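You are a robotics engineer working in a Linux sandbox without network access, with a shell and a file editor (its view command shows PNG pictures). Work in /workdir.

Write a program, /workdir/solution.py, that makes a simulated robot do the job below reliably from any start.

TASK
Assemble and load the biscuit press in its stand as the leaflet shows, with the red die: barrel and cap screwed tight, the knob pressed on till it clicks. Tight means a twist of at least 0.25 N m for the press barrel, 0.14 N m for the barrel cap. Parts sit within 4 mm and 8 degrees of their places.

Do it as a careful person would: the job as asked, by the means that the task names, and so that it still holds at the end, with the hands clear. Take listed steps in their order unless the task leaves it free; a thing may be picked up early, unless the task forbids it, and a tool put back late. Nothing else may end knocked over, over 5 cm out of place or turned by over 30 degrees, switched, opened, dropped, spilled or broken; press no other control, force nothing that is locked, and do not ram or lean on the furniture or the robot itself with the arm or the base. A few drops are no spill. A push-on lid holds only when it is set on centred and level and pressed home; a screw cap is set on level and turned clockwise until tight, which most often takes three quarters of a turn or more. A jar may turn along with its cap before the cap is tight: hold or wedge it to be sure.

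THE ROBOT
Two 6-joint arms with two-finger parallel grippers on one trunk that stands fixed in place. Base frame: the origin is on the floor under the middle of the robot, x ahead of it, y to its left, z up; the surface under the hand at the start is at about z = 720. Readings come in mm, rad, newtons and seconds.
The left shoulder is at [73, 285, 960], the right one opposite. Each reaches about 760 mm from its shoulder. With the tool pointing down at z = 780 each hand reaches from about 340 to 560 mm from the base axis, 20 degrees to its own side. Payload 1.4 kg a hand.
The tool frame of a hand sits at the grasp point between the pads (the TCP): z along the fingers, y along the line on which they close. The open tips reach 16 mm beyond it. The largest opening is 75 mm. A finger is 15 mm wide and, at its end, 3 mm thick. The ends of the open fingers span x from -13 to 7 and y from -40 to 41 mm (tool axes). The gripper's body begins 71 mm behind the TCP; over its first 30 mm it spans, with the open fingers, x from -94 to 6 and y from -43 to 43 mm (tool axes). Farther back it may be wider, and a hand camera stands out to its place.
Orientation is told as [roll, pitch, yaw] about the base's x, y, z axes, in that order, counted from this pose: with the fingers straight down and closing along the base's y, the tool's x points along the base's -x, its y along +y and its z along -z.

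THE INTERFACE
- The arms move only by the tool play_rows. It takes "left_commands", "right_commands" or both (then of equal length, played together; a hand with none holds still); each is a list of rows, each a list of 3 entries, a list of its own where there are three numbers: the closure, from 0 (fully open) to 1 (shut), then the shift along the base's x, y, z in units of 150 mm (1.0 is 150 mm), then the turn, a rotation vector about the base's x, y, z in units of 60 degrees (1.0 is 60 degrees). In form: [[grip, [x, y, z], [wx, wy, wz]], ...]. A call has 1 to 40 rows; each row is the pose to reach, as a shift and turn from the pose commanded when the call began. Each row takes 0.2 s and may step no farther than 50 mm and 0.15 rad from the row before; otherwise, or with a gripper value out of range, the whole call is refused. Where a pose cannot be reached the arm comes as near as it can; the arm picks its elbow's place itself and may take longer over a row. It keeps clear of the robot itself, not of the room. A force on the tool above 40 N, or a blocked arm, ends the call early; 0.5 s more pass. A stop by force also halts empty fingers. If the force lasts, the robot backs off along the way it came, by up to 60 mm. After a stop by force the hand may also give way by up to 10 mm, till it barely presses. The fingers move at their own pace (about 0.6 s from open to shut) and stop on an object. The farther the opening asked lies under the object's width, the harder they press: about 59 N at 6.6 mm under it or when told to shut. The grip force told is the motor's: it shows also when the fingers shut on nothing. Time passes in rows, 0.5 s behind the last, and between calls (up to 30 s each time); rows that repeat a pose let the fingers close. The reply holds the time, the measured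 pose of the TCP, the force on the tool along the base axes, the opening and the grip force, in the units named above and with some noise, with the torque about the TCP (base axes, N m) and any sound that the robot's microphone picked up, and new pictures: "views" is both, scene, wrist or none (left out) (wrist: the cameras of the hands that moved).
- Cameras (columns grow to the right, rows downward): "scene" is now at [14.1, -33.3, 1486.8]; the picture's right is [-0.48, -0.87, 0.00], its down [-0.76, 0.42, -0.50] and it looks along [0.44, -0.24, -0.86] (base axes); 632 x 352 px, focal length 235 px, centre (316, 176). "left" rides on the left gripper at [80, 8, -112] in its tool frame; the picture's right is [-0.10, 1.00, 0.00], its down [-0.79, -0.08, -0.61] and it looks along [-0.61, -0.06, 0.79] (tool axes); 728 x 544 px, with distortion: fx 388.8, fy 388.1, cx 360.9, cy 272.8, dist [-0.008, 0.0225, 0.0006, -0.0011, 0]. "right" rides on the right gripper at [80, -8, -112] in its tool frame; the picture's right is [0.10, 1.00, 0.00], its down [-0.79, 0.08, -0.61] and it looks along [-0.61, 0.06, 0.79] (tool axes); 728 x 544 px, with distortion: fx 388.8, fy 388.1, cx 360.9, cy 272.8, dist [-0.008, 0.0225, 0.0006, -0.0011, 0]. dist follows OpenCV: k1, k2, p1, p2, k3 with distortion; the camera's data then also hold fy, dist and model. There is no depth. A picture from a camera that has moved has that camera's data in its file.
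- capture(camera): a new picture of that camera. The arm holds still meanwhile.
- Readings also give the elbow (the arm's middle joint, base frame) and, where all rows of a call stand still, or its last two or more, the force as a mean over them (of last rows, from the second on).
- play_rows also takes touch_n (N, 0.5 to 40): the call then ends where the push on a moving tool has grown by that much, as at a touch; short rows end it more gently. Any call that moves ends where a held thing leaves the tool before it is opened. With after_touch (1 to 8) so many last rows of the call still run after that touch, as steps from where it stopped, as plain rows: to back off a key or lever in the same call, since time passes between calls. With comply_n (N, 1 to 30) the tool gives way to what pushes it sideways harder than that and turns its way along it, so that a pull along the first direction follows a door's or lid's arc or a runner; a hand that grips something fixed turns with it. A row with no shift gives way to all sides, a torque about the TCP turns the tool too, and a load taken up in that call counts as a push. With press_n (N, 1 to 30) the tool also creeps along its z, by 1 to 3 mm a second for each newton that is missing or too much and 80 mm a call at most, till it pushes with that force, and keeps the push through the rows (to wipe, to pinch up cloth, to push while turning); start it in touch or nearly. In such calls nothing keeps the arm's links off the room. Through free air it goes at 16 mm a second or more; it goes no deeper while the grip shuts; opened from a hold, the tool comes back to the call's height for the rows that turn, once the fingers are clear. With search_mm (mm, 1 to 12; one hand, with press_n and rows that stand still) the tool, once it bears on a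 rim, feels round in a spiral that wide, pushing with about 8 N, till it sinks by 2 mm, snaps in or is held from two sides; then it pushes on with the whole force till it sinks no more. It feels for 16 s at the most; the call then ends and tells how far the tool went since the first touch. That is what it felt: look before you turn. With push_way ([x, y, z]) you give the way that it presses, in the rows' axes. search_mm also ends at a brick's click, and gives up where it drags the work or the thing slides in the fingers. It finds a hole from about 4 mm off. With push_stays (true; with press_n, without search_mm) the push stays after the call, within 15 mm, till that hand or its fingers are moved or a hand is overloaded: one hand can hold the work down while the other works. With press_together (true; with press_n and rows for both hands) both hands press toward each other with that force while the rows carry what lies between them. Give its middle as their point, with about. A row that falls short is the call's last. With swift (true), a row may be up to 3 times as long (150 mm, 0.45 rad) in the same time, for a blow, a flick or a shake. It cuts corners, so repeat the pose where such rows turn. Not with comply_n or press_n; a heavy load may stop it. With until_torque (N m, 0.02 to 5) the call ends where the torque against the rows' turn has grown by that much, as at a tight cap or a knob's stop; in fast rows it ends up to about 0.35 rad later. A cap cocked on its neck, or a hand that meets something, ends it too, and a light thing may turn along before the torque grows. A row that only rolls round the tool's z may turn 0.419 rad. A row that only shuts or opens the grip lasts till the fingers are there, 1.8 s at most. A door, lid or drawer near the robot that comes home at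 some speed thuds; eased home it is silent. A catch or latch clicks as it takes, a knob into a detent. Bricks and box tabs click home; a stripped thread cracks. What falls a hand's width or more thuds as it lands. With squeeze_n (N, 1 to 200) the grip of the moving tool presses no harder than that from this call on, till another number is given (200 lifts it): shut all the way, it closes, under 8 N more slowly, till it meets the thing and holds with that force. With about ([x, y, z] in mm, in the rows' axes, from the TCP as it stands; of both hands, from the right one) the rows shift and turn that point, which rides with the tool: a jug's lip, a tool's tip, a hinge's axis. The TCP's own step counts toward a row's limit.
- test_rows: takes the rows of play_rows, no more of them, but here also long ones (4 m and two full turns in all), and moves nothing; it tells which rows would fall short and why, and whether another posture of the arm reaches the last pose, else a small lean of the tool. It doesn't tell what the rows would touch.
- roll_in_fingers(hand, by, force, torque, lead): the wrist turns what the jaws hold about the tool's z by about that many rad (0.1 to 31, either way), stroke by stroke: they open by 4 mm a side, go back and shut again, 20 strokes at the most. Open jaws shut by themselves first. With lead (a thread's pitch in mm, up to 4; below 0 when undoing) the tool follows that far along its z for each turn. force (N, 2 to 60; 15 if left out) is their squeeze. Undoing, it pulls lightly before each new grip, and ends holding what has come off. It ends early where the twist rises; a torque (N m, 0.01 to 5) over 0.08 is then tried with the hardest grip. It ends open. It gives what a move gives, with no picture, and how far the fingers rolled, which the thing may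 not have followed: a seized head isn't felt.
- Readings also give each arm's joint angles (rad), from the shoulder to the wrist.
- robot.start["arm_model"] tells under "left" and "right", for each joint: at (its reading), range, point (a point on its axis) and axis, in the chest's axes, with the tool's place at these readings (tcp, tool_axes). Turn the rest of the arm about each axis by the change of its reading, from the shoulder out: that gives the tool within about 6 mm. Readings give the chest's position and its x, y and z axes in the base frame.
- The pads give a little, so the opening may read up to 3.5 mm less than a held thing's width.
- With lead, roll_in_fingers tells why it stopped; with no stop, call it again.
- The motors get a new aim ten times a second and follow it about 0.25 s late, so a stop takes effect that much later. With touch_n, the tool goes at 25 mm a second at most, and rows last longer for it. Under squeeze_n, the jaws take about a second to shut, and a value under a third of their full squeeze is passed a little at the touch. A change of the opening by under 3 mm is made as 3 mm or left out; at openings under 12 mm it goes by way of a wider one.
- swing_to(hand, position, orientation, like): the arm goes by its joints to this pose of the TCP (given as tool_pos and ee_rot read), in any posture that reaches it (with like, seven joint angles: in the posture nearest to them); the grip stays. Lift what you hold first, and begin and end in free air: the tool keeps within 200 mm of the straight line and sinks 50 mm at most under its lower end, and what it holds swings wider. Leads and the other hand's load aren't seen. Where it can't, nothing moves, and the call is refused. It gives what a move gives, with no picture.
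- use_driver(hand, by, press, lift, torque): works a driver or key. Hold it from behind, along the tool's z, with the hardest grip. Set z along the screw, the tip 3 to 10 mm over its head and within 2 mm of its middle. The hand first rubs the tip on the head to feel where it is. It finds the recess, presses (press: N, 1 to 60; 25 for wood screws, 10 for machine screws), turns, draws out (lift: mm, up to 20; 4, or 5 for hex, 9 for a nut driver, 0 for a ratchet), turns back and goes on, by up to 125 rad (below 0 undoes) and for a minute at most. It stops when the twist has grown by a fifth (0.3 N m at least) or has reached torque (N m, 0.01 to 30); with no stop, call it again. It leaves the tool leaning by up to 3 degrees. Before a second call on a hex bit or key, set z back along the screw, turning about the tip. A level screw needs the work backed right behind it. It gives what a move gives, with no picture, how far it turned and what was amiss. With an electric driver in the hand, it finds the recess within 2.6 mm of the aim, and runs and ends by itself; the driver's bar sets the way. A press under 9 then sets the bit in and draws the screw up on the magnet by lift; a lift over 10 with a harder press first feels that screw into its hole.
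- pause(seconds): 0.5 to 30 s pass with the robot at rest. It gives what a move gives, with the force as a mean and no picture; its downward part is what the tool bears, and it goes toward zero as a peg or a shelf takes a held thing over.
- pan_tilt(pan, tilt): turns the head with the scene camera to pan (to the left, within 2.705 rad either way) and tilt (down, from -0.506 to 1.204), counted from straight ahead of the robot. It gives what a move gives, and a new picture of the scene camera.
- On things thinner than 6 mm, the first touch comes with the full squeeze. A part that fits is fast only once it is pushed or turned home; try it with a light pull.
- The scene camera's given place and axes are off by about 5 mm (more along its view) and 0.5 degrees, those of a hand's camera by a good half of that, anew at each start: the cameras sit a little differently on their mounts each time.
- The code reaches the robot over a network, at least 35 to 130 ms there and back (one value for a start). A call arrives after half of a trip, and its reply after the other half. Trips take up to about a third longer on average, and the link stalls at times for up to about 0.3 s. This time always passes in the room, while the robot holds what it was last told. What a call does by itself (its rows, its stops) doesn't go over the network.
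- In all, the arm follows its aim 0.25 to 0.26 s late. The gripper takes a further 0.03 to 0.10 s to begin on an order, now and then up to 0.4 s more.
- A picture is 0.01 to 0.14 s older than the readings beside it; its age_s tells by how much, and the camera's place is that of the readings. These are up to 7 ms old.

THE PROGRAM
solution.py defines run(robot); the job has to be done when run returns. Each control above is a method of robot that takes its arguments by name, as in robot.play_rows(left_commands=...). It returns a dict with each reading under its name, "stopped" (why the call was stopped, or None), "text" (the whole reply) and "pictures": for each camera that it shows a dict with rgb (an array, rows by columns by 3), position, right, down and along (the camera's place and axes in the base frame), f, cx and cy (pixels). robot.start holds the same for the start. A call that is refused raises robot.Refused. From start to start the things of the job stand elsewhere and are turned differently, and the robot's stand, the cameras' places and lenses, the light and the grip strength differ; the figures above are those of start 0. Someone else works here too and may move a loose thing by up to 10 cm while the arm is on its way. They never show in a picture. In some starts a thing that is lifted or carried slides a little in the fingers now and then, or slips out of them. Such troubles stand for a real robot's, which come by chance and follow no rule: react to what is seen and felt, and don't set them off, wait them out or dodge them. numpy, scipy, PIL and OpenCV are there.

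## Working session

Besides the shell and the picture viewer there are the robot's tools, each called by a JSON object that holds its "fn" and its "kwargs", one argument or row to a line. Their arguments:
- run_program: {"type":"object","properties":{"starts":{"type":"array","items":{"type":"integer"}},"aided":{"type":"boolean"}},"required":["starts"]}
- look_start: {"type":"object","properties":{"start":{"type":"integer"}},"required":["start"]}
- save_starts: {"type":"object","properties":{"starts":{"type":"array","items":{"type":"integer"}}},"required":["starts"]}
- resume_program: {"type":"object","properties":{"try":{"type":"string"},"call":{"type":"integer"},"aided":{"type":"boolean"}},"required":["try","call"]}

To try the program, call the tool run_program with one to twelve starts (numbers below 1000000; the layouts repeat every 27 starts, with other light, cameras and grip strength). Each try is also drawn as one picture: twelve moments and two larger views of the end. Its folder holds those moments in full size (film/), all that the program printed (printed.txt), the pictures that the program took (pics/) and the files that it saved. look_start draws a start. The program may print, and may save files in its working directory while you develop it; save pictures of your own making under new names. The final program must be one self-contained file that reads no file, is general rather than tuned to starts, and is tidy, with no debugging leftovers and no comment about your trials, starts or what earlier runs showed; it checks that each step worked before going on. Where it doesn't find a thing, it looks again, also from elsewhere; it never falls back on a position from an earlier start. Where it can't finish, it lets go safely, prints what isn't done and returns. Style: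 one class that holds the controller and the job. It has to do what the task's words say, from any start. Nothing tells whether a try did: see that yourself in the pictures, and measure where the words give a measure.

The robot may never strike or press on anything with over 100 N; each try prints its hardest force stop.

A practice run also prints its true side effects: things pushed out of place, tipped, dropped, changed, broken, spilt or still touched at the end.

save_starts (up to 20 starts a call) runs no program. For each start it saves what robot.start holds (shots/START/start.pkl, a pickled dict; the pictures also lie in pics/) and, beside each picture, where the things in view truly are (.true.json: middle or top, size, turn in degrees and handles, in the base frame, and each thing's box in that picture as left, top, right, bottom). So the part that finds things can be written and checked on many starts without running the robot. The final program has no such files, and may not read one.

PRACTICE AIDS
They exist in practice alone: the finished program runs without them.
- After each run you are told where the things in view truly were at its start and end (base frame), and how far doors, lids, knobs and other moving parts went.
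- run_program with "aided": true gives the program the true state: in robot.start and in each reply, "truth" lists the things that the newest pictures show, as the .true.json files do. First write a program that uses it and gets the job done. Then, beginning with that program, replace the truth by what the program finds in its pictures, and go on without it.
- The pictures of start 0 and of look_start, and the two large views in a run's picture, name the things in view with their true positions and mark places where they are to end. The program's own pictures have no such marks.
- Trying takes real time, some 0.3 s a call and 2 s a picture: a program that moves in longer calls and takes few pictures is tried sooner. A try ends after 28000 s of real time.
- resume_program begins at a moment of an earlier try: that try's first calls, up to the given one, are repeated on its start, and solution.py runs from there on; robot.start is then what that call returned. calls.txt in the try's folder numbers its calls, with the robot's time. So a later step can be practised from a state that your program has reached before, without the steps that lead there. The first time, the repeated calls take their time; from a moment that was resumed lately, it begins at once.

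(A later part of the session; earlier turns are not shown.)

```bash
cd /workdir; cat dev/src/3_*.py dev/src/4_*.py
```

```text
# ---------------------------------------------------------------- pictures

def ramp(values, low, high):
    return np.clip((values - low) / (high - low), 0, 1)


def make_view(picture):
    """A picture with its lens, gradients and colour classes; free marks the usable pixels."""
    image = cv2.GaussianBlur(picture["rgb"].astype(np.float32), (0, 0), 0.7)
    red, green, blue = cv2.split(image)
    bright = np.maximum(np.maximum(red, green), blue) + 10
    level = bright / np.percentile(np.minimum(green, red), 92)
    tints = {"red": ramp((red - np.maximum(green, blue)) / bright, 0.25, 0.4),
             "green": ramp((green - np.maximum(red, blue)) / bright, 0.04, 0.14)}
    tints["yellow"] = ramp((np.minimum(red, green) - blue) / bright, 0.16, 0.26) * (1 - tints["red"])
    plain = 1 - np.maximum.reduce(list(tints.values()))
    tints.update(dark=ramp(level, 0.62, 0.45) * plain, dim=ramp(level, 0.9, 0.7),
                 steel=ramp(level, 0.08, 0.2) * plain, pale=ramp(level, 0.6, 0.8))
    return Record(dx=cv2.Sobel(image, -1, 1, 0, scale=1 / 8), dy=cv2.Sobel(image, -1, 0, 1, scale=1 / 8),
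                  focal=np.float32([picture["f"], picture.get("fy", picture["f"])]),
                  centre=np.float32([picture["cx"], picture["cy"]]),
                  lens=np.float32(picture.get("dist", np.zeros(5))),
                  free=np.ones(red.shape, np.uint8), tints=tints, flows={}, ahead=None, seen={})


def camera_pose(picture):
    axes = np.array([picture["right"], picture["down"], picture["along"]], float).T
    return pose(picture["position"], Rotation.from_matrix(axes).as_rotvec())


def project(view, points):
    """Pixels of points in the camera's frame."""
    depth = np.maximum(points[..., 2], 1)
    x, y = points[..., 0] / depth, points[..., 1] / depth
    k1, k2, p1, p2, _ = view.lens
    r = np.minimum(x * x + y * y, 3)
    gain = 1 + r * (k1 + r * k2) + 2 * (p1 * y + p2 * x).clip(-0.01, 0.01)
    return np.stack([x * gain + p2 * r, y * gain + p1 * r], -1) * view.focal + view.centre


def sample(image, pixels):
    """Image values at an (m, n, 2) array of pixels; zero outside."""
    return cv2.remap(image, np.float32(pixels).clip(-9, 9999), None, cv2.INTER_LINEAR)


def cover(view, free, points):
    """Clear the mask where a convex piece lies, given by its corners in the camera's frame."""
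    if points[:, 2].min() > 5:
        corners = cv2.convexHull(project(view, points).round().astype(np.int32))
        cv2.fillConvexPoly(free, corners, 0)
        cv2.polylines(free, [corners], True, 0, 5)


def flow(view, blur):
    """Edge directions as doubled-angle vectors of about unit length, blurred."""
    if blur not in view.flows:
        if blur:
            view.flows[blur] = cv2.GaussianBlur(flow(view, 0), (0, 0), blur)
        else:
            xx, yy, xy = (view.dx**2).mean(2), (view.dy**2).mean(2), (view.dx * view.dy).mean(2)
            weight = view.free / (xx + yy + 6 + cv2.GaussianBlur(xx + yy, (0, 0), 3))
            view.flows[blur] = np.dstack([(xx - yy) * weight, 2 * xy * weight])
    return view.flows[blur]


def edges(shape, eye):
    """Edge points and tangents of a shape that it does not itself hide from the eye."""
    sides = []
    for r, z0, z1 in shape.walls:
        opening = np.arccos(r / max(r, np.hypot(eye[0], eye[1])))
        for angle in np.arctan2(eye[1], eye[0]) + np.array([opening, -opening]):
            sides.append([(r * np.cos(angle), r * np.sin(angle), z) for z in (z0, z1)])
    points, tangents = (np.vstack(pair) for pair in zip((shape.points, shape.tangents), along(sides, 2)))
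    shown = ~hidden(shape, points, eye)
    return points[shown], tangents[shown]


def concealed(points, others):
    """Which points of the camera's frame lie behind other things, given as (shape, pose)."""
    out = np.zeros(len(points), bool)
    for shape, frame in others:
        back = inv(frame)
        out |= hidden(shape, carry(back, points), back[:3, 3], -0.3)
    return out


def sight(view, shape, frame, others):
    """The edges of a shape at a pose (camera frame) that the picture can show."""
    points, tangents = edges(shape, inv(frame)[:3, 3])
    seen = carry(frame, points)
    pixels = project(view, seen)
    shown = (seen[:, 2] > 30) & (pixels > 3).all(1) & (pixels < np.array(view.free.shape[::-1]) - 4).all(1)
    free = sample(view.free, pixels[None])[0] > 0
    shown &= free if view.ahead is None else free | (seen @ view.ahead[:3] + view.ahead[3] > 0)
    shown[shown] = ~concealed(seen[shown], others)
    return points[shown], tangents[shown]


def image_normals(view, frame, points, tangents):
    pixels = project(view, carry(frame, points))
    way = project(view, carry(frame, points + 0.1 * tangents)) - pixels
    return pixels, way[:, ::-1] * (-1, 1) / (norm(way, axis=1, keepdims=True) + 1e-9)


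def thin(points, tangents, most):
    keep = np.linspace(0, len(points) - 1, min(most, len(points))).astype(int)
    return points[keep], tangents[keep]


def colour_votes(view, shape, frames, middle, free, others=()):
    """For poses near a middle one: the summed colour agreement of the tint points, and how many show."""
    agree, shown = np.zeros((2, len(frames)))
    eye = inv(middle)[:3, 3]
    for tint, points in shape.tints:
        if len(shape.walls):
            points = carry(spin(Z, np.arctan2(eye[1], eye[0])), points)
            points = points[(distance(shape, points) < 0) | ~hidden(shape, points, eye)]
        points = points[~concealed(carry(middle, points), others)]
        if len(points):
            pixels = project(view, carry(np.float32(frames), np.float32(points)))
            usable = sample(free, pixels)
            agree += (sample(view.tints[tint], pixels) * usable).sum(1)
            shown += usable.sum(1)
    return agree, shown


def edge_votes(view, frames, middle, points, tangents, blur, free):
    """For poses near a middle one: the summed edge agreement of the points, and how many show."""
    x, y = image_normals(view, middle, points, tangents)[1].T
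    pixels = project(view, carry(np.float32(frames), np.float32(points)))
    found, usable = sample(flow(view, blur), pixels), sample(free, pixels)
    return (found[..., 0] * usable) @ (x * x - y * y) + (found[..., 1] * usable) @ (2 * x * y), usable.sum(1)


def pixel_slopes(view, frame, points, normals):
    """How a small motion of the frame moves each point's pixel along its normal."""
    seen = carry(frame, points)
    pull = normals * view.focal / seen[:, 2:]
    pull = np.c_[pull, -(pull * seen[:, :2]).sum(1) / seen[:, 2]] @ frame[:3, :3]
    return np.c_[pull, np.cross(points, pull)]


def anneal(view, shape, guess, cov, others):
    """Coarse pose search: ever narrower random draws from the prior, kept by edges and colour."""
    points, tangents = thin(*sight(view, shape, guess, others), 110)
    if len(points) < 12:
        return guess
    root = np.linalg.cholesky(cov)
    slopes = pixel_slopes(view, guess, points, image_normals(view, guess, points, tangents)[1])
    doubt = np.sqrt(((slopes @ root) ** 2).sum(1).mean())
    chance, best, width = np.random.default_rng(0), np.zeros((1, 6)), 1.3
    while doubt * width > 1.2:
        count = int(np.clip(150 * doubt * width, 600, 6000))
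        draws = np.vstack([best, best[chance.integers(len(best), size=count)]
                           + width * chance.standard_normal((count, 6))])
        frames = guess @ nudge(draws @ root.T)
        blur = 4 if doubt * width > 14 else 2.5 if doubt * width > 5 else 1.2
        score = edge_votes(view, frames, frames[0], points, tangents, blur, view.free)[0] / len(points)
        agree, shown = colour_votes(view, shape, frames, frames[0], view.free, others)
        score *= (agree + 2) / (shown + 2) * np.exp(-0.004 * (draws**2).sum(1))
        best, width = draws[np.argsort(-score)[:25]], width * 0.4
    return guess @ nudge(root @ best[0])


def edge_offsets(view, pixels, normals, reach):
    """The three strongest edges across each pixel's normal: their offsets and weights."""
    steps = np.arange(-reach - 1, reach + 1.01, 0.5)
    line = pixels[:, None] + steps[:, None] * normals[:, None]
    dx, dy = sample(view.dx, line), sample(view.dy, line)
    x, y = normals[:, 0, None, None], normals[:, 1, None, None]
    across, aside = (np.sqrt((g**2).mean(2)) for g in (dx * x + dy * y, dy * x - dx * y))
    before, here, after = across[:, :-2], across[:, 1:-1], across[:, 2:]
    peak = (here > before) & (here >= after) & (here > 1.2) & (aside[:, 1:-1] < 0.5 * here + 0.3)
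    offsets = steps[1:-1] + 0.25 * (before - after) / np.minimum(before - 2 * here + after, -1e-6)
    order = np.argsort(-here * peak, 1)[:, :3]
    return np.take_along_axis(offsets * peak, order, 1), np.take_along_axis(ramp(here, 0, 8) * peak, order, 1)


def fit(view, shape, guess, cov, others=()):
    """Fit a shape to a picture from a prior pose (camera frame); None if too little of it shows."""
    prior, frame = inv(cov), anneal(view, shape, guess, cov, others)
    for reach, scale in ((4, 2), (3, 1.2), (2, 0.7)):
        points, tangents = sight(view, shape, frame, others)
        if len(points) < 16:
            return None
        pixels, normals = image_normals(view, frame, points, tangents)
        offsets, strengths = edge_offsets(view, pixels, normals, reach)
        slopes, rows = pixel_slopes(view, frame, points, normals), np.arange(len(points))
        for _ in range(4):
            misses = offsets - ((project(view, carry(frame, points)) - pixels) * normals).sum(1)[:, None]
            weights = strengths / (1 + (misses / scale) ** 2) ** 2
            miss, weight = misses[rows, weights.argmax(1)], weights.max(1)
            information = prior + slopes.T @ (slopes * weight[:, None])
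            pull = slopes.T @ (weight * miss) - prior @ twist(inv(guess) @ frame)
            frame = frame @ nudge(solve(information, pull))
    step = twist(inv(guess) @ frame)
    agree, shown = colour_votes(view, shape, frame[None], frame, view.free, others)
    allowed = np.maximum(1, 0.45 * view.focal[0] / carry(frame, points)[:, 2])
    matched = ((abs(misses) < allowed[:, None]) * ramp(strengths, 0, 0.3)).max(1)
    support = matched.mean() * (agree[0] + 3) / (shown[0] + 3)
    return Record(frame=frame, cov=inv(information), count=len(points), support=support,
                  surprise=step @ prior @ step)


def in_view(view, point, margin=90):
    """Whether a point of the camera's frame lies in or near the picture."""
    pixel = project(view, point)
    return point[2] > 40 and (pixel > -margin).all() and (pixel < np.array(view.free.shape[::-1]) + margin).all()


def shows(view, name):
    """Whether a picture has confirmed a thing."""
    return name in view.seen and view.seen[name].good


def shortlist(shape, views, masks, groups, tile=120.0, count=8):
    """The most promising distinct poses among groups of candidates (turn, positions), over all views."""
    scores, poses = [np.zeros(0)], [np.zeros((0, 4, 4))]
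    for turn, spots in groups:
        tiles = np.floor(spots[:, :2] / tile) @ (1, 1000)
        for key in np.unique(tiles):
            frames = pose(spots[tiles == key]) @ turn
            middle = pose(spots[tiles == key].mean(0)) @ turn
            usable = [(view, inv(view.eye), free) for view, free in zip(views, masks)
                      if in_view(view, (inv(view.eye) @ middle)[:3, 3])]
            usable = sorted(usable, key=lambda entry: norm((entry[1] @ middle)[:3, 3]))[:4]
            agree, shown = sum((np.array(colour_votes(view, shape, back @ frames, back @ middle, free))
                                for view, back, free in usable), np.zeros((2, len(frames))))
            colour = agree / (shown + 1)
            frames, colour = frames[colour > 0.45], colour[colour > 0.45]
            if len(frames):
                agree, shown = sum(np.array(edge_votes(
                    view, back @ frames, back @ middle, *thin(*edges(shape, inv(back @ middle)[:3, 3]), 60),
                    2.0, free)) for view, back, free in usable)
                scores.append(agree / (shown + 40) * colour)
                poses.append(frames)
    poses, best = np.vstack(poses)[np.argsort(-np.concatenate(scores))], []
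    while len(poses) and len(best) < count:
        best.append(poses[0])
        poses = poses[(norm(poses[:, :3, 3] - best[-1][:3, 3], axis=1) > 14)
                      | (poses[:, :3, 2] @ best[-1][:3, 2] < 0.7)]
    return best


def grid(*axes):
    return np.stack(np.meshgrid(*axes, indexing="ij"), -1).reshape(-1, len(axes))


# ---------------------------------------------------------------- the robot and its job

LINK_DOUBT = [spread(2, 0.35 + 1.1 * axis) for axis in JOINT_AXES]
GOOD_SUPPORT = 0.35       # share of a model's edges that a picture must show to confirm a pose
FOUND_SUPPORT = 0.40      # the same for a thing that is searched for
SURE_SUPPORT = 0.55       # the same where one or two pictures have to do
SIGHT_LINE = np.array([-0.36, 0, 0.93])     # from a hand's camera past its fingertips
FLOOR_BONUS = 10.0        # well-known flat surfaces may be approached this much closer
PAD = np.array([-1.0, 0, 11])               # the spot of the finger pads that meets a part's axis
TIP_CORNERS = np.array([(5.5, 16.0), (-8.2, 15.0)]) - PAD[::2]
TOP_TILTS = np.arange(-60, 76, 7.5) * DEG
SIDE_TILTS = np.array([-135, -112, -90, -75, -60, -45, 45, 60, 75, 90, 112, 135, 180]) * DEG
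GRASP_TURNS = np.arange(0, 360, 15) * DEG
BACK_OFF = 60.0
HOVER = 30.0
STROKE_STEP = 5 * DEG
RELAY_COST = 3.0
ATTEMPTS = 30
PITCH = 3.0
PECKS = np.vstack([np.zeros((3, 3)), rings((1.0, 0), count=6)[[0, 3, 1, 4, 2, 5]], rings((2.0, 0), count=6)])
SHAKE = np.array([0.4, 0.7, -0.6, 0.6, 0.6, 0.6]) * DEG
SHAKE_FADE = np.array([1, -0.85, 0.7, -0.6, 0.5, -0.4, 0.3, -0.2, 0])

# The leaflet's steps. Heights are those of the part's foot over the foot of its base: where it
# could meet a rim (entries), where it is let go (release), where it then lies (rest) and where it
# ends (seat). On the part, the fingertips reach down to tip, and from the side they take it at one
# of its middles. Gripped with its squeeze (N), it is as wide as its width.
JOB = {
    "ring": Record(base="stand", entries=[28], release=15, rest=16, seat=16,
                   tip=13.5, middles=[12], squeeze=60, width=57),
    "die": Record(base="ring", entries=[24.3], release=20.5, rest=5, seat=5,
                  tip=3.5, middles=[4.5], squeeze=20, width=46.5),
    "barrel": Record(base="ring", entries=[24.3], release=18, rest=20.5, seat=12.5,
                     tip=48, middles=[60, 30, 88], squeeze=60, width=52),
    "dough": Record(base="barrel", entries=[100], release=46, rest=0, seat=0,
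                    tip=60, middles=[35], squeeze=3, width=36),
    "plunger": Record(base="barrel", entries=[100], release=70, rest=70, seat=70,
                      tip=40, middles=[40], squeeze=40, width=9),
    "cap": Record(base="barrel", entries=[120, 100], release=93, rest=95.5, seat=88,
                  tip=4, middles=[9.5], squeeze=40, width=57),
    "knob": Record(base="plunger", entries=[66.3], release=55, rest=54, seat=54,
                   tip=13, middles=[20], squeeze=60, width=34.5),
}
TIGHT = {"barrel": 0.25, "cap": 0.14}       # N m
DROPPED = ("die", "dough")                  # the same either way up, and let go above their places


def grasps(name):
    """Tool poses in a part's frame. Rows: from above at each tilt, then from the side and below;
    columns: turns about the part's axis."""
    part = JOB[name]
    drops = (np.c_[np.sin(TOP_TILTS), np.cos(TOP_TILTS)] @ TIP_CORNERS.T).max(1)
    tilts, heights = np.vstack([np.c_[TOP_TILTS, part.tip + drops], grid(SIDE_TILTS, part.middles)]).T
    tilted = slide(Z, heights) @ spin(Y, -tilts) @ FINGERS_DOWN @ pose(-PAD)
    return spin(Z, GRASP_TURNS) @ tilted[:, None]


def open_width(name):
    return min(75, JOB[name].width + 25)


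def grip_doubt(frame, shift, turn):
    """Covariance of a part at this pose in the tool: it can slide and turn between the pads."""
    local = adjoint(inv(frame) @ pose(PAD))
    own = spread(0.01, (0.01, 0.01, 0.5 * turn))
    return local @ spread((shift, 0.4, shift), (0.6, turn, 0.6)) @ local.T + own


class BiscuitPress:
    """Sees, plans and moves, and with that does the job."""

    def __init__(self, robot):
        self.robot = robot
        self.reply = robot.start
        self.joints = {hand: backward(hand, self.reading(hand)) for hand in SIDE}
        self.play = dict.fromkeys(SIDE, 0.0)
        self.droop = {hand: np.zeros(6) for hand in SIDE}
        self.command = {hand: self.reading(hand) for hand in SIDE}
        self.opening = {hand: robot.start[hand + "_gripper_width"] for hand in SIDE}
        self.adrift = set()         # hands whose commanded pose is known only roughly
        self.lost = set()           # things that are not where they were last seen
        self.slack = 0.0            # how much closer than usual the hands may come to other things
        self.clicked = False        # whether the knob has been heard to click
        self.sounds = []
        links = [*range(6), "tool", "jitter", "camera"]
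        names = [*product(SIDE, links), "scene", *MODELS]
        self.slots = {name: slice(6 * i, 6 * i + 6) for i, name in enumerate(names)}
        self.cov = np.zeros((6 * len(names), 6 * len(names)))
        self.frames, self.parents = {}, {}
        for hand in SIDE:
            for j in range(6):
                self.believe((hand, j), pose(), LINK_DOUBT[j])
            self.believe((hand, "tool"), pose(), spread(0.7, 0.2))
            self.believe((hand, "jitter"), pose(), spread(0.2, 0.04))
            mount = inv(self.reading(hand)) @ camera_pose(robot.start["pictures"][hand])
            self.believe((hand, "camera"), mount, spread((2, 2, 4), 0.2), hand)

    # ------------------------------------------------------------ the filter

    def believe(self, name, frame, cov, parent=None):
        """Start a frame afresh at this pose in its parent."""
        slot = self.slots[name]
        self.frames[name], self.parents[name] = frame, parent
        self.lost.discard(name)
        self.cov[slot, :] = self.cov[:, slot] = 0
        self.cov[slot, slot] = cov

    def loosen(self, name, cov):
        self.cov[self.slots[name], self.slots[name]] += cov

    def attach(self, name, parent, cov):
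        """Let a thing ride with another parent from where it is now."""
        self.believe(name, inv(self.world(parent)) @ self.world(name), cov, parent)

    def things(self):
        """The things whose places are known."""
        return [name for name in MODELS if name in self.frames and not self.lost & {name, self.parents[name]}]

    def held(self, hand):
        return next((name for name in self.things() if self.parents[name] == hand), None)

    def true_arm(self, hand, joints):
        """Bent joint angles, joint frames and tool pose of the real arm at these readings."""
        bent = joints + sag(hand, joints)
        bent[..., 0] += self.play[hand]
        frames = joint_frames(hand, bent, [self.frames[hand, j] for j in range(6)])
        return bent, frames, frames[-1] @ TOOL @ self.frames[hand, "tool"] @ self.frames[hand, "jitter"]

    def aim(self, hand, tool):
        """The joint readings at which the real tool has this pose."""
        joints = backward(hand, tool)
        for _ in range(3):
            joints = backward(hand, tool @ inv(self.true_arm(hand, joints)[2]) @ forward(hand, joints))
        return joints

    def chain(self, name):
        """The world pose of a frame or hand, and the filter's frames it hangs on with theirs."""
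        if name in SIDE:
            bent, frames, tool = self.true_arm(name, self.joints[name])
            links = [((name, j), frames[j] @ spin(JOINT_AXES[j], -bent[j] - JOINT_ZEROS[j])) for j in range(6)]
            return tool, links + [((name, "tool"), tool), ((name, "jitter"), tool)]
        base, links = self.chain(self.parents[name]) if self.parents[name] else (pose(), [])
        frame = base @ self.frames[name]
        return frame, links + [(name, frame)]

    def world(self, name):
        return self.chain(name)[0]

    def relative(self, camera, name):
        """A thing's pose in a camera's frame, and how it changes with the filter's state."""
        (eye, eye_links), (frame, links) = self.chain(camera), self.chain(name)
        slope = np.zeros((6, len(self.cov)))
        for sign, group in ((1, links), (-1, eye_links)):
            for link, link_frame in group:
                slope[:, self.slots[link]] += sign * adjoint(inv(frame) @ link_frame)
        return inv(eye) @ frame, slope

    def measure(self, view, name, shape=None):
        """Fit a thing in the newest picture; a convincing fit corrects all that it depends on."""
        shape = shape or MODELS[name]
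        if name == "dough" and self.parents[name] in SIDE:
            shape = squeezed(shape, self.frames[name][1, :3], self.reply[self.parents[name] + "_gripper_width"] + 0.5)
        guess, slope = self.relative(view.camera, name)
        cov = slope @ self.cov @ slope.T + spread(0.12, 0.12 / shape.size / DEG)
        result = fit(view, shape, guess, cov, self.occluders(self.world(view.camera), name))
        if result is None:
            return None
        result.good = result.support > GOOD_SUPPORT and result.surprise < 40
        if result.good:
            gain = self.cov @ solve(cov, slope).T
            for _ in range(2):
                step = gain @ twist(inv(self.relative(view.camera, name)[0]) @ result.frame)
                for link, frame in self.frames.items():
                    self.frames[link] = frame @ nudge(step[self.slots[link]])
            self.cov -= gain @ (cov - result.cov) @ gain.T
            self.cov = (self.cov + self.cov.T) / 2
        view.seen[name] = result
        return result

    def occluders(self, eye, name):
        """The other things, with their poses in the frame of a camera."""
        return [(MODELS[other], inv(eye) @ self.world(other)) for other in self.things()
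                if other not in (name, "board") and name not in SIDE]

    def study(self, hand, picture, fingers=False):
        """Take a hand camera's picture into the filter."""
        view = make_view(picture)
        view.camera = (hand, "camera")
        width = self.reply[hand + "_gripper_width"]
        swing = adjoint(inv(self.world(hand)) @ pose(shoulder(hand)))[:, 5] * 0.6 * SHOULDER_PLAY
        jitter = spread(0.4, 0.15) if self.held(hand) else spread(0.2, 0.04)
        jitter += spread(10, 1.2) * stretch(self.joints[hand]) ** 4
        self.believe((hand, "jitter"), pose(), jitter + np.outer(swing, swing))
        if fingers:
            self.measure(view, hand, finger_model(width))
        mount = self.frames[hand, "camera"]
        for piece in finger_hulls(width):
            cover(view, view.free, carry(inv(mount), piece))
        view.ahead, view.flows = mount[0] - (0, 0, 0, 10), {}
        for name in sorted(self.things(), key=lambda name: (name != "stand", name != "board")):
            if self.parents[name] not in SIDE or self.parents[name] == hand:
                self.measure(view, name)
        board, slope = self.relative(view.camera, "board")
        view.eye, view.doubt = inv(board), slope @ self.cov @ slope.T
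        return view

    def reading(self, hand):
        turn = Rotation.from_euler("xyz", self.reply[hand + "_ee_rot"]).as_rotvec()
        return pose(self.reply[hand + "_tool_pos"], turn) @ FINGERS_DOWN

    def note(self, reply):
        """Take in the robot's reply."""
        self.reply = reply
        if reply.get("heard"):
            self.sounds.append(reply["heard"])
        for hand in SIDE:
            joints = backward(hand, self.reading(hand))
            slack = self.play[hand] - 0.42 * (joints[0] - self.joints[hand][0])
            self.play[hand] = np.clip(slack, -SHOULDER_PLAY, SHOULDER_PLAY)
            self.joints[hand] = joints
        return reply
```

```bash
cd /workdir; cat dev/src/5_*.py dev/src/6_*.py dev/src/7_*.py
```

```text
    # ------------------------------------------------------------ finding things

    def find_board(self):
        """Find the board and the stand with the scene camera, turning the head until both show."""
        spots = grid(np.arange(250, 700, 12), np.arange(-400, 400, 12), [BOARD_TOP])
        groups = [(spin(Z, yaw * DEG), spots) for yaw in range(-170, -10, 4)]
        for pan, tilt in ((0, 1.05), (0.3, 0.95), (-0.3, 0.95), (0, 0.8)):
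            picture = self.note(self.robot.pan_tilt(pan=pan, tilt=tilt))["pictures"]["scene"]
            view = make_view(picture)
            view.eye = camera_pose(picture)
            cov = spread((10, 10, 6), (0.6, 0.6, 2.5))
            fits = [fit(view, MODELS["board"], inv(view.eye) @ frame, cov)
                    for frame in shortlist(MODELS["board"], [view], [view.free], groups, 1000.0)]
            best = max(filter(None, fits), key=lambda result: result.support, default=None)
            if best is None or best.support < GOOD_SUPPORT:
                continue
            board = view.eye @ best.frame
            level = pose((*board[:2, 3], BOARD_TOP), Z * np.arctan2(board[1, 0], board[0, 0]))
            self.believe("board", level, spread((8, 8, 0.01), (0.001, 0.001, 1)))
            view.eye, view.doubt = inv(best.frame), best.cov
            if self.find("stand", [view]):
                return
        raise RuntimeError("the board with the stand on it was not found")

    def ground(self, spots, name=None):
        """Height of the table, the board or the stand's base under spots of the board's frame."""
        height = np.where((abs(spots[:, :2]) < BOARD_HALF).all(1), 0.0, TABLE_TOP - BOARD_TOP)
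        if name != "stand" and "stand" in self.things():
            local = carry(inv(self.frames["stand"]), np.c_[spots[:, :2], np.zeros(len(spots))])
            height[(abs(local[:, :2]) < (75, 55)).all(1)] = 16
        return height

    def resting_groups(self, name, rest):
        """Candidate poses on the board, beside it and leaning over its edge, as (turn, positions)."""
        shape = MODELS[name]
        spots = grid(np.arange(-430, 420, 5.0), np.arange(-195, 240, 5.0), [0])
        ground = self.ground(spots, name)
        keyed = np.arange(0, 180, 15 if name == "ring" else 8) if shape.planes else [0]
        for yaw in keyed if rest % 180 == 0 else range(0, 360, 12):
            turn = spin(Z, yaw * DEG) @ spin(Y, rest * DEG) @ pose(-shape.centre)
            yield turn, spots + np.outer(ground - carry(turn, shape.skin)[:, 2].min(), Z)
            for outward in (X, -X, Y, -Y) if name != "stand" else ():
                beyond = spots @ outward - abs(outward[:2]) @ BOARD_HALF
                tipped = spin(np.cross(Z, outward), (10 if rest % 180 else 20) * DEG) @ turn
                height = TABLE_TOP - BOARD_TOP - carry(tipped, shape.skin)[:, 2].min()
                yield tipped, spots[(beyond > -4) & (beyond < 28)] + height * Z

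    def resting_doubt(self, name, frame, shift, yaw):
        """Covariance of a thing at rest: free to slide and turn, and to tip unless it stands flat."""
        centre = carry(frame, MODELS[name].centre[None])
        flat = abs(frame[2, 2]) > 0.998 and (abs(centre[0, :2]) < BOARD_HALF - 12).all()
        flat = name == "stand" or flat and abs(carry(frame, MODELS[name].skin)[:, 2].min()) < 1.5
        cov = spread((shift, shift, 0.2), (0.15, 0.15, yaw)) if flat else spread((shift, shift, 3), (7, 7, yaw))
        local = adjoint(inv(frame) @ pose(centre[0]))
        return local @ cov @ local.T

    def verify(self, name, frame, views):
        """Refine a candidate pose over the views, nearest first; gives its support and the pose."""
        others = [(MODELS[other], inv(self.world("board")) @ self.world(other))
                  for other in self.things() if other not in (name, "board") and self.parents[other] not in SIDE]
        views = [view for view in views if in_view(view, (inv(view.eye) @ frame)[:3, 3])]
        cov, support, evidence = self.resting_doubt(name, frame, 4, 6), 0.0, 25.0
        for view in sorted(views, key=lambda view: norm(view.eye[:3, 3] - frame[:3, 3]))[:5]:
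            back, local = inv(view.eye), adjoint(inv(frame))
            doubt = cov + 2 * local @ view.doubt @ local.T + spread(0.5, 0.5)
            result = fit(view, MODELS[name], back @ frame, doubt, [(shape, back @ at) for shape, at in others])
            if result:
                weight = result.count * (300 / norm(result.frame[:3, 3])) ** 2
                support += weight * result.support * ramp(result.surprise, 60, 15)
                evidence += weight
            if result and result.support > GOOD_SUPPORT:
                gain = solve(doubt, cov).T
                frame = frame @ nudge(gain @ twist(inv(back @ frame) @ result.frame))
                cov = cov - gain @ (doubt - result.cov) @ gain.T
        centre = carry(frame, MODELS[name].centre[None])
        clash = any(distance(shape, carry(inv(at), centre))[0] < (0 if shape is MODELS["stand"] else 12)
                    for shape, at in others)
        return (0.0 if clash else support / evidence), frame

    def find(self, name, views, needed=FOUND_SUPPORT):
        """Search these views for a loose thing, and take it into the filter if it is there."""
        shape, masks = MODELS[name], [view.free.copy() for view in views]
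        for (view, free), other in product(zip(views, masks), self.things()):
            if other not in (name, "board", "stand") and self.parents[other] not in SIDE:
                frame = inv(self.world("board") @ view.eye) @ self.world(other)
                cover(view, free, carry(frame, MODELS[other].skin))
        best, found = 0.0, None
        for rest in shape.rests:
            odds = 1.0 if rest == shape.rests[0] else 0.9
            for guess in shortlist(shape, views, masks, self.resting_groups(name, rest)):
                support, frame = self.verify(name, guess, views)
                if odds * support > best:
                    best, found = odds * support, frame
            if best > SURE_SUPPORT + 0.1:
                break
        if best > 0.6 * needed:
            best, found = max([(best, found), *self.rivals(name, found, views)], key=lambda pair: pair[0])
        if best > needed:
            self.believe(name, found, self.resting_doubt(name, found, 5, 5), "board")
        return best > needed

    def rivals(self, name, frame, views):
        """The lookalikes of a pose, as verify gives them."""
        return [self.verify(name, guess, views) for guess in frame @ MODELS[name].lookalikes]

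    def mistaken(self, view, name):
        """Whether a lookalike of a loose thing's pose fits a picture better; it is then believed instead."""
        if self.parents[name] != "board":
            return False
        own = self.verify(name, self.frames[name], [view])[0]
        support, frame = max(self.rivals(name, self.frames[name], [view]), key=lambda pair: pair[0], default=(0, None))
        if support > own + 0.05:
            self.believe(name, frame, self.resting_doubt(name, frame, 3, 3), "board")
        return support > own + 0.05

    def look(self, hand, fingers=False):
        reply = self.send(hand, self.command[hand][None], views="wrist")
        return self.study(hand, reply["pictures"][hand], fingers)

    def look_at(self, hand, target, reach=330, roll=0.0, fingers=False):
        """Look at a point from about this far off, with the hand rolled about this much."""
        swings, tilts, rolls, reaches = grid(np.array([-30, 0, 30]) * DEG, np.arange(0, 61, 10) * DEG,
                                             roll + np.array([-40, 0, 40]) * DEG, reach * np.r_[0.8, 1, 1.3, 1.7]).T
        heading = np.arctan2(*(target - shoulder(hand))[1::-1])
        tools = (pose(target) @ spin(Z, heading + swings) @ spin(Y, -tilts) @ spin(Z, rolls) @ FINGERS_DOWN
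                 @ pose(-self.frames[hand, "camera"][:3, 3] - np.outer(reaches, SIGHT_LINE)))
        cost = (self.strain(hand, tools, self.opening[hand], 35) + abs(swings) + abs(tilts - 10 * DEG)
                + abs(rolls - roll) + 2 * abs(np.log(reaches / reach)))
        if not np.isfinite(cost.min()):
            return None
        self.travel(hand, tools[cost.argmin()])
        return self.look(hand, fingers)

    def sweep(self, hand, roll=0.0, across=-50.0):
        """Views of the half of the board on this hand's side."""
        self.park(other_hand(hand))
        spots = carry(self.world("board"), grid(-SIDE[hand] * np.r_[50, 190, 330], [across], [0]))
        return [view for spot in spots if (view := self.look_at(hand, spot, 360, roll))]

    def survey(self):
        """Calibrate both hands on the stand and find all the parts."""
        for hand in SIDE:
            self.park(hand)
        self.find_board()
        views = []
        for hand in SIDE:
            self.park(other_hand(hand))
            for roll in (0.6, -0.6):
                views.append(self.look_at(hand, self.world("stand")[:3, 3], 300, roll, fingers=True))
            views += self.sweep(hand)
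        for name in MODELS:
            if name not in self.frames:
                self.find(name, list(filter(None, views)))
        return True

    def locate(self, name):
        """Find a thing anew: round its last place first, then all over the board."""
        last = self.world(name if name in self.frames else "board")[:3, 3] * (1, 1, 0) + BOARD_TOP * Z
        self.lost.add(name)
        for hand in SIDE:
            self.lift(hand, BOARD_TOP + 120 - self.world(hand)[2, 3])
        hand = min(SIDE, key=lambda hand: norm(self.world(hand)[:3, 3] - last))
        self.park(other_hand(hand))
        views = [self.look_at(hand, last, 330, roll) for roll in (0.6, -0.6)]
        needed = SURE_SUPPORT
        for roll, across in ((0, -50), (0.6, 60), (-0.6, -110), (None, None)):
            if self.find(name, list(filter(None, views)), needed):
                return
            if roll is not None:
                views += [view for hand in SIDE for view in self.sweep(hand, roll, across)]
            needed = FOUND_SUPPORT
        raise RuntimeError(f"the {name} was not found")

    # ------------------------------------------------------------ moving

    def clearance(self, hand, joints, width, ignore=()):
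        """For each posture: the least gap between the hand, its load and its forearm, and anything else."""
        _, frames, tools = self.true_arm(hand, joints)
        balls, load = hand_balls(width), self.held(hand)
        if load and load not in ignore:
            skin = carry(self.frames[load], MODELS[load].skin)
            balls = np.vstack([balls, np.c_[skin, np.zeros(len(skin))]])
        points = np.concatenate([carry(tools, balls[:, :3]), forearm(frames)], 1)
        radii = np.r_[balls[:, 3], np.full(points.shape[1] - len(balls), 40)]
        gaps = (points[..., 2] - radii).min(1) - TABLE_TOP + FLOOR_BONUS
        _, frames, tool = self.true_arm(other_hand(hand), self.joints[other_hand(hand)])
        far = np.vstack([forearm(frames), carry(tool, np.array([(0, 0, -25), (-44, 0, -100), (60, 0, -115)]))])
        gaps = np.minimum(gaps, norm(points[:, ::4, None] - far, axis=-1).min((1, 2)) - 100)
        solids = [(MODELS[name], self.world(name), FLOOR_BONUS if name == "board" else self.slack)
                  for name in self.things() if name not in ignore and self.parents[name] not in SIDE]
        if "board" in self.frames:
            solids.append((SURROUNDINGS, self.world("board"), FLOOR_BONUS + self.slack))
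        for shape, frame, bonus in solids:
            near = norm(tools[:, :3, 3] - frame[:3, 3], axis=1) < shape.size + 330
            local = carry(inv(frame), points[near])
            gaps[near] = np.minimum(gaps[near], (distance(shape, local) - radii).min(1) + bonus)
        near = points[..., 0].min(1) < 250
        read = carry(forward(hand, joints[near]), balls[:, :3])
        own = np.minimum(distance(TRUNK, read), distance(ARM_FOOT, read - shoulder(hand)))
        gaps[near] = np.minimum(gaps[near], (own - balls[:, 3]).min(1))
        return gaps

    def strain(self, hand, tools, width, wanted, ignore=()):
        """Cost of tool poses: it grows near joint limits and obstacles, and is infinite beyond them."""
        flat = tools.reshape(-1, 4, 4)
        cost = np.full(len(flat), np.inf)
        tried = np.flatnonzero(joint_room(backward(hand, flat)) > -0.15)
        if len(tried):
            joints = self.aim(hand, flat[tried])
            room = joint_room(joints)
            gaps = self.clearance(hand, joints, width, ignore)
            soft = ramp(room, 0.25, 0.03) + 2 * ramp(gaps, wanted, wanted / 4) + 14 * stretch(joints)
            cost[tried] = np.where((room > 0.03) & (gaps > wanted / 4), soft, np.inf)
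        return cost.reshape(tools.shape[:-2])

    def send(self, hand, tools, **options):
        """Play commanded poses as rows. Falling short, or a stop that is no twist, raises InterruptedError."""
        closure = float(np.clip(1 - self.opening[hand] / 75, 0, 1))
        tools = in_steps(self.command[hand], tools)
        for first in range(0, len(tools), 40):
            start, chunk = self.command[hand], tools[first:first + 40]
            shifts = (chunk[:, :3, 3] - start[:3, 3]) / 150
            turns = twist(chunk @ inv(start))[:, 3:] / (60 * DEG)
            rows = [[closure, shift, turn] for shift, turn in zip(shifts.tolist(), turns.tolist())]
            reply = self.note(self.robot.play_rows(**{hand + "_commands": rows}, **options))
            self.command[hand] = chunk[-1]
            trouble = reply["stopped"] or next((key for key in reply if "out of reach" in key), None)
            if trouble:
                self.command[hand] = self.reading(hand)
                self.adrift.add(hand)
                if "until_torque" not in options or "torque" not in trouble:
                    raise InterruptedError(trouble)
                break
        return reply

    def follow(self, hand, route, pace=1.0):
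        """Move through postures, easing in and out."""
        dense = between(route, 30)
        steps = twist(inv(forward(hand, dense[:-1])) @ forward(hand, dense[1:]))
        lengths = np.maximum(norm(steps[:, :3], axis=1) / 42, norm(steps[:, 3:], axis=1) / 0.135) / pace
        clock = np.r_[0, np.cumsum(lengths)]
        phase = np.linspace(0, 1, int(1.5 * clock[-1]) + 3)[1:]
        times = clock[-1] * phase**2 * (3 - 2 * phase)
        self.send(hand, forward(hand, np.stack([np.interp(times, clock, column) for column in dense.T], -1)))

    def raised(self, hand, joints, lift):
        """A posture that holds the tool higher, leaning it outward as far as the reach requires."""
        tool = forward(hand, joints)
        sideways = np.cross(spin(Z, joints[0])[:3, 0], Z)
        tools = pose(tool[:3, 3] + lift * Z) @ spin(sideways, np.arange(0, 41, 5) * DEG) @ pose(-tool[:3, 3]) @ tool
        options = backward(hand, tools)
        fine = joint_room(options) > min(0.02, joint_room(joints) - 0.001)
        return options[fine.argmax()] if fine.any() else joints

    def lift(self, hand, height):
        """Raise the tool straight up."""
        if height > 0:
            start = backward(hand, self.command[hand])
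            self.follow(hand, np.array([start, self.raised(hand, start, height)]), 0.4)

    def travel(self, hand, goal):
        """Go to a tool pose by the lowest route that stays clear of everything."""
        self.frames[hand, "jitter"] = pose()
        start, end = backward(hand, self.command[hand]), self.aim(hand, goal)
        rise = forward(hand, end)[2, 3] - self.command[hand][2, 3]
        width = max(self.reply[hand + "_gripper_width"], self.opening[hand])
        routes = []
        for lift, level in product((0, 15, 35, 60, 100, 150, 210), (0, 1)):
            route = np.array([start, self.raised(hand, start, lift + level * max(rise, 0)),
                              self.raised(hand, end, lift + level * max(-rise, 0)), end])
            path = between(route, 6, 30, 6)
            gaps, spots = self.clearance(hand, path, width), forward(hand, path)[:, :3, 3]
            allowed = [gaps[i] - 2 + 0.15 * norm(spots - spots[i], axis=1) for i in (0, -1)]
            routes.append(((np.minimum(np.minimum(*allowed), 25) - gaps).max(), route))
            if routes[-1][0] <= 0:
                break
        self.follow(hand, min(routes, key=lambda pair: pair[0])[1], 0.7 if self.held(hand) else 1.0)
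        if hand in self.adrift:
            self.pin(hand)

    def pin(self, hand):
        """In free air, give the hand's pose outright, so that the commanded pose is known exactly."""
        tool = self.command[hand]
        angles = Rotation.from_matrix((tool @ FINGERS_DOWN)[:3, :3]).as_euler("xyz")
        try:
            self.note(self.robot.swing_to(hand=hand, position=tool[:3, 3].tolist(), orientation=angles.tolist(),
                                          like=self.reply[hand + "_joint angles"]))
            self.adrift.discard(hand)
        except self.robot.Refused:
            pass

    def steer(self, hand, tools, **options):
        """Move the real tool from the first of these poses through the rest, leading each joint by its friction."""
        joints = self.aim(hand, tools)
        lead = JOINT_FRICTION * np.clip(np.diff(joints, axis=0) / (0.12 * DEG), -1, 1)
        return self.send(hand, forward(hand, joints[1:] + lead + self.droop[hand]), **options)

    def glide(self, hand, goal, step=8.0, **options):
        """Move the tool straight to a pose."""
        start = self.world(hand)
        move = twist(inv(start) @ goal)
        count = int(max(norm(move[:3]) / step, norm(move[3:]) / 0.08)) + 1
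        self.steer(hand, start @ nudge(np.outer(np.arange(count + 1) / count, move)), **options)

    def settle(self, hand, goal, point, tolerance, tries=4):
        """Bring a point of the tool to rest where the goal pose has it, shaking off the joints' friction."""
        joints = self.aim(hand, goal)
        for _ in range(tries):
            self.send(hand, forward(hand, joints + self.droop[hand] + np.outer(SHAKE_FADE, SHAKE)))
            self.play[hand] *= 0.5
            self.droop[hand] = np.clip(self.droop[hand] + 0.6 * (joints - self.joints[hand]), -1.3 * DEG, 1.3 * DEG)
            miss = (carry(self.world(hand), point[None]) - carry(goal, point[None]))[0]
            if norm(miss * (1, 1, 0.4)) < tolerance:
                return

    def bear(self, hand, goal=None, force=0.0, torque=0.0):
        """Push straight down (N) and twist clockwise (N m) at the pads, at a pose or wherever they are."""
        joints = self.joints[hand] if goal is None else self.aim(hand, goal)
        torques = jacobian(hand, joints, carry(forward(hand, joints), PAD[None])[0]) @ np.r_[-force * Z, -torque * Z]
        give = JOINT_GIVE if goal is None else JOINT_GIVE + JOINT_FLEX
        route = [backward(hand, self.command[hand]), joints + self.droop[hand] + torques * give]
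        return self.send(hand, forward(hand, between(route, 4)[[1, 2, 3, 4, 4, 4]]))

    def grip(self, hand, opening, **options):
        self.opening[hand] = opening
        return self.send(hand, self.command[hand][None], **options)[hand + "_gripper_width"]

    def park(self, hand):
        goal = pose((275, 370 * SIDE[hand], 1005), Z * 0.3 * SIDE[hand]) @ FINGERS_DOWN
        if norm(self.world(hand)[:3, 3] - goal[:3, 3]) > 40:
            self.travel(hand, goal)

    # ------------------------------------------------------------ planning

    def seat(self, name, height):
        """An upright pose on the axis of a part's base, at this height over the base's foot."""
        frame = self.world("stand")
        frame[:3, 3] = carry(self.world(JOB[name].base), height * Z[None])[0]
        return frame

    def pick_costs(self, hand, name, frame, ignore=()):
        """Cost of each grasp of a part at this pose, and of its approach."""
        tools, opening = frame @ grasps(name), open_width(name)
        steep = lean(tools @ FINGERS_DOWN) < 80 * DEG
        cost = np.full(steep.shape, np.inf)
        cost[steep] = self.strain(hand, tools[steep], opening, 16, ignore)
        fine = np.isfinite(cost)
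        cost[fine] += 0.5 * self.strain(hand, tools[fine] @ slide(Z, -BACK_OFF), opening, 16, ignore)
        overhang = norm((carry(tools, PAD[None]) - carry(frame, MODELS[name].centre[None]))[..., 0, :2], axis=-1)
        return cost + 1.5 * lean(tools @ FINGERS_DOWN) + overhang / JOB[name].squeeze

    def seat_costs(self, hand, name, holds):
        """Cost of fitting a part with these tool poses in its frame."""
        part = JOB[name]
        cost = sum(self.strain(hand, self.seat(name, height) @ holds, open_width(name), 16, [name]) / 2
                   for height in (part.release + 8, part.entries[0] + HOVER))
        heading = np.arctan2(*(self.seat(name, 0)[:3, 3] - shoulder(hand))[1::-1])
        return cost + 0.3 * ((self.seat(name, 0) @ holds)[..., :3, 0] @ spin(Z, heading)[:3, 0] + 1)

    def finish_costs(self, hand, name):
        """For each grasp: the least cost of fitting the part when it is held so."""
        holds, count = grasps(name), len(TOP_TILTS)
        cost = np.full(holds.shape[:2], np.inf)
        cost[:count] = self.seat_costs(hand, name, holds[:count]) + 1.5 * abs(TOP_TILTS - 0.15)[:, None]
        if name == "ring":
            return np.minimum(cost, np.roll(cost, len(GRASP_TURNS) // 2, 1))
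        return np.broadcast_to(cost.min(1, keepdims=True), cost.shape)

    def free_spots(self, name):
        """Places of the board, in its frame, where a part can be put down between the others."""
        spots = grid(np.arange(-300, 301, 30.0), np.arange(-90, 91, 30.0), [10])
        points = carry(self.world("board"), spots)
        gaps = np.min([distance(MODELS[other], carry(inv(self.world(other)), points))
                       for other in self.things() if other not in (name, "board")], 0)
        order = np.argsort(norm(points[:, :2] - (370, 0.5 * self.world("stand")[1, 3]), axis=1) - 2 * gaps.clip(0, 80))
        spots, chosen = spots[order][gaps[order] > MODELS[name].size * 0.6 + 22] * (1, 1, 0), []
        while len(spots) and len(chosen) < 14:
            chosen.append(spots[0])
            spots = spots[norm(spots - spots[0], axis=1) > 50]
        return chosen

    def rest_poses(self, name):
        """World poses at which a part can be put down: upright, then on its side if it is not upright now."""
        shape, spots = MODELS[name], self.free_spots(name)
        yaws = (0, 60, 120) if name == "ring" else (0,)
        poses = [pose(spot, Z * yaw * DEG) for spot, yaw in product(spots, yaws)]
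        for spot, yaw in product(spots[:5], range(0, 360, 45)) if self.world(name)[2, 2] < 0.5 else ():
            turn = spin(Z, yaw * DEG) @ spin(Y, -shape.side * DEG) @ pose(-shape.centre)
            poses.append(pose(spot - carry(turn, shape.skin)[:, 2].min() * Z) @ turn)
        return [self.world("board") @ frame for frame in poses]

    def routes(self, name, finish):
        """Ways to go on with a part in hand, as (place to put it down or None, costs per hand and grasp)."""
        ways = [(None, finish)]
        yield ways[0]
        for spot in self.rest_poses(name):
            there = {hand: self.pick_costs(hand, name, spot, [name]) for hand in SIDE}
            upright = spot[2, 2] > 0.9
            onward = min((there[hand] + costs[hand]).min() for hand in SIDE for _, costs in ways[:1 if upright else None])
            if upright and name != "ring":
                there = {hand: cost.min(1, keepdims=True) for hand, cost in there.items()}
            way = spot, {hand: cost + onward + RELAY_COST for hand, cost in there.items()}
            ways += [way] * int(upright)
            yield way

    def plan(self, name):
        """Choose the hand and the grasp, and a place to put the part down if no grasp serves at once."""
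        frames = [self.world(name)] + [self.world(name) @ pose(2 * MODELS[name].centre, np.pi * X)] * (name in DROPPED)
        if name != "ring":
            frames = [frame @ spin(Z, np.arctan2(frame[2, 1], frame[2, 0])) for frame in frames]
        best = Record(cost=np.inf)
        for self.slack in (0.0, 4.0, 9.0):
            finish = {hand: self.finish_costs(hand, name) for hand in SIDE}
            picks = [(hand, frame, self.pick_costs(hand, name, frame)) for hand, frame in product(SIDE, frames)]
            floor = min(cost.min() for *_, cost in picks) + min(cost.min() for cost in finish.values()) + RELAY_COST
            for spot, onward in self.routes(name, finish):
                for hand, frame, cost in picks:
                    cost = cost + onward[hand]
                    index = np.unravel_index(cost.argmin(), cost.shape)
                    if cost[index] < best.cost:
                        best = Record(hand=hand, frame=frame, grasp=grasps(name)[index], cost=cost[index], spot=spot)
                if best.cost <= floor:
                    break
            if np.isfinite(best.cost):
                return best
        raise RuntimeError(f"the {name} is out of reach")

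    def plan_stroke(self, name):
        """The hand, and its poses in the frame of a screwed part, for the best clockwise stroke."""
        holds = spin(Z, -STROKE_STEP * np.arange(72)) @ grasps(name)[:len(TOP_TILTS), :1]
        options = []
        for hand in SIDE:
            cost = sum(self.strain(hand, self.seat(name, height) @ holds, open_width(name), 16, [name]) / 2
                       for height in (JOB[name].seat, JOB[name].rest + 10))
            gain = 4.5 - cost - 2.5 * abs(TOP_TILTS - 0.15)[:, None]
            totals = np.cumsum([np.roll(gain, -i, 1) for i in range(40)], 0)
            count, row, first = np.unravel_index(totals.argmax(), totals.shape)
            options.append((totals.max(), hand, np.roll(holds[row], -first, 0)[:count + 1]))
        _, hand, stroke = max(options, key=lambda option: option[0])
        if len(stroke) < 4:
            raise RuntimeError(f"there is no room to turn the {name}")
        return hand, stroke
```

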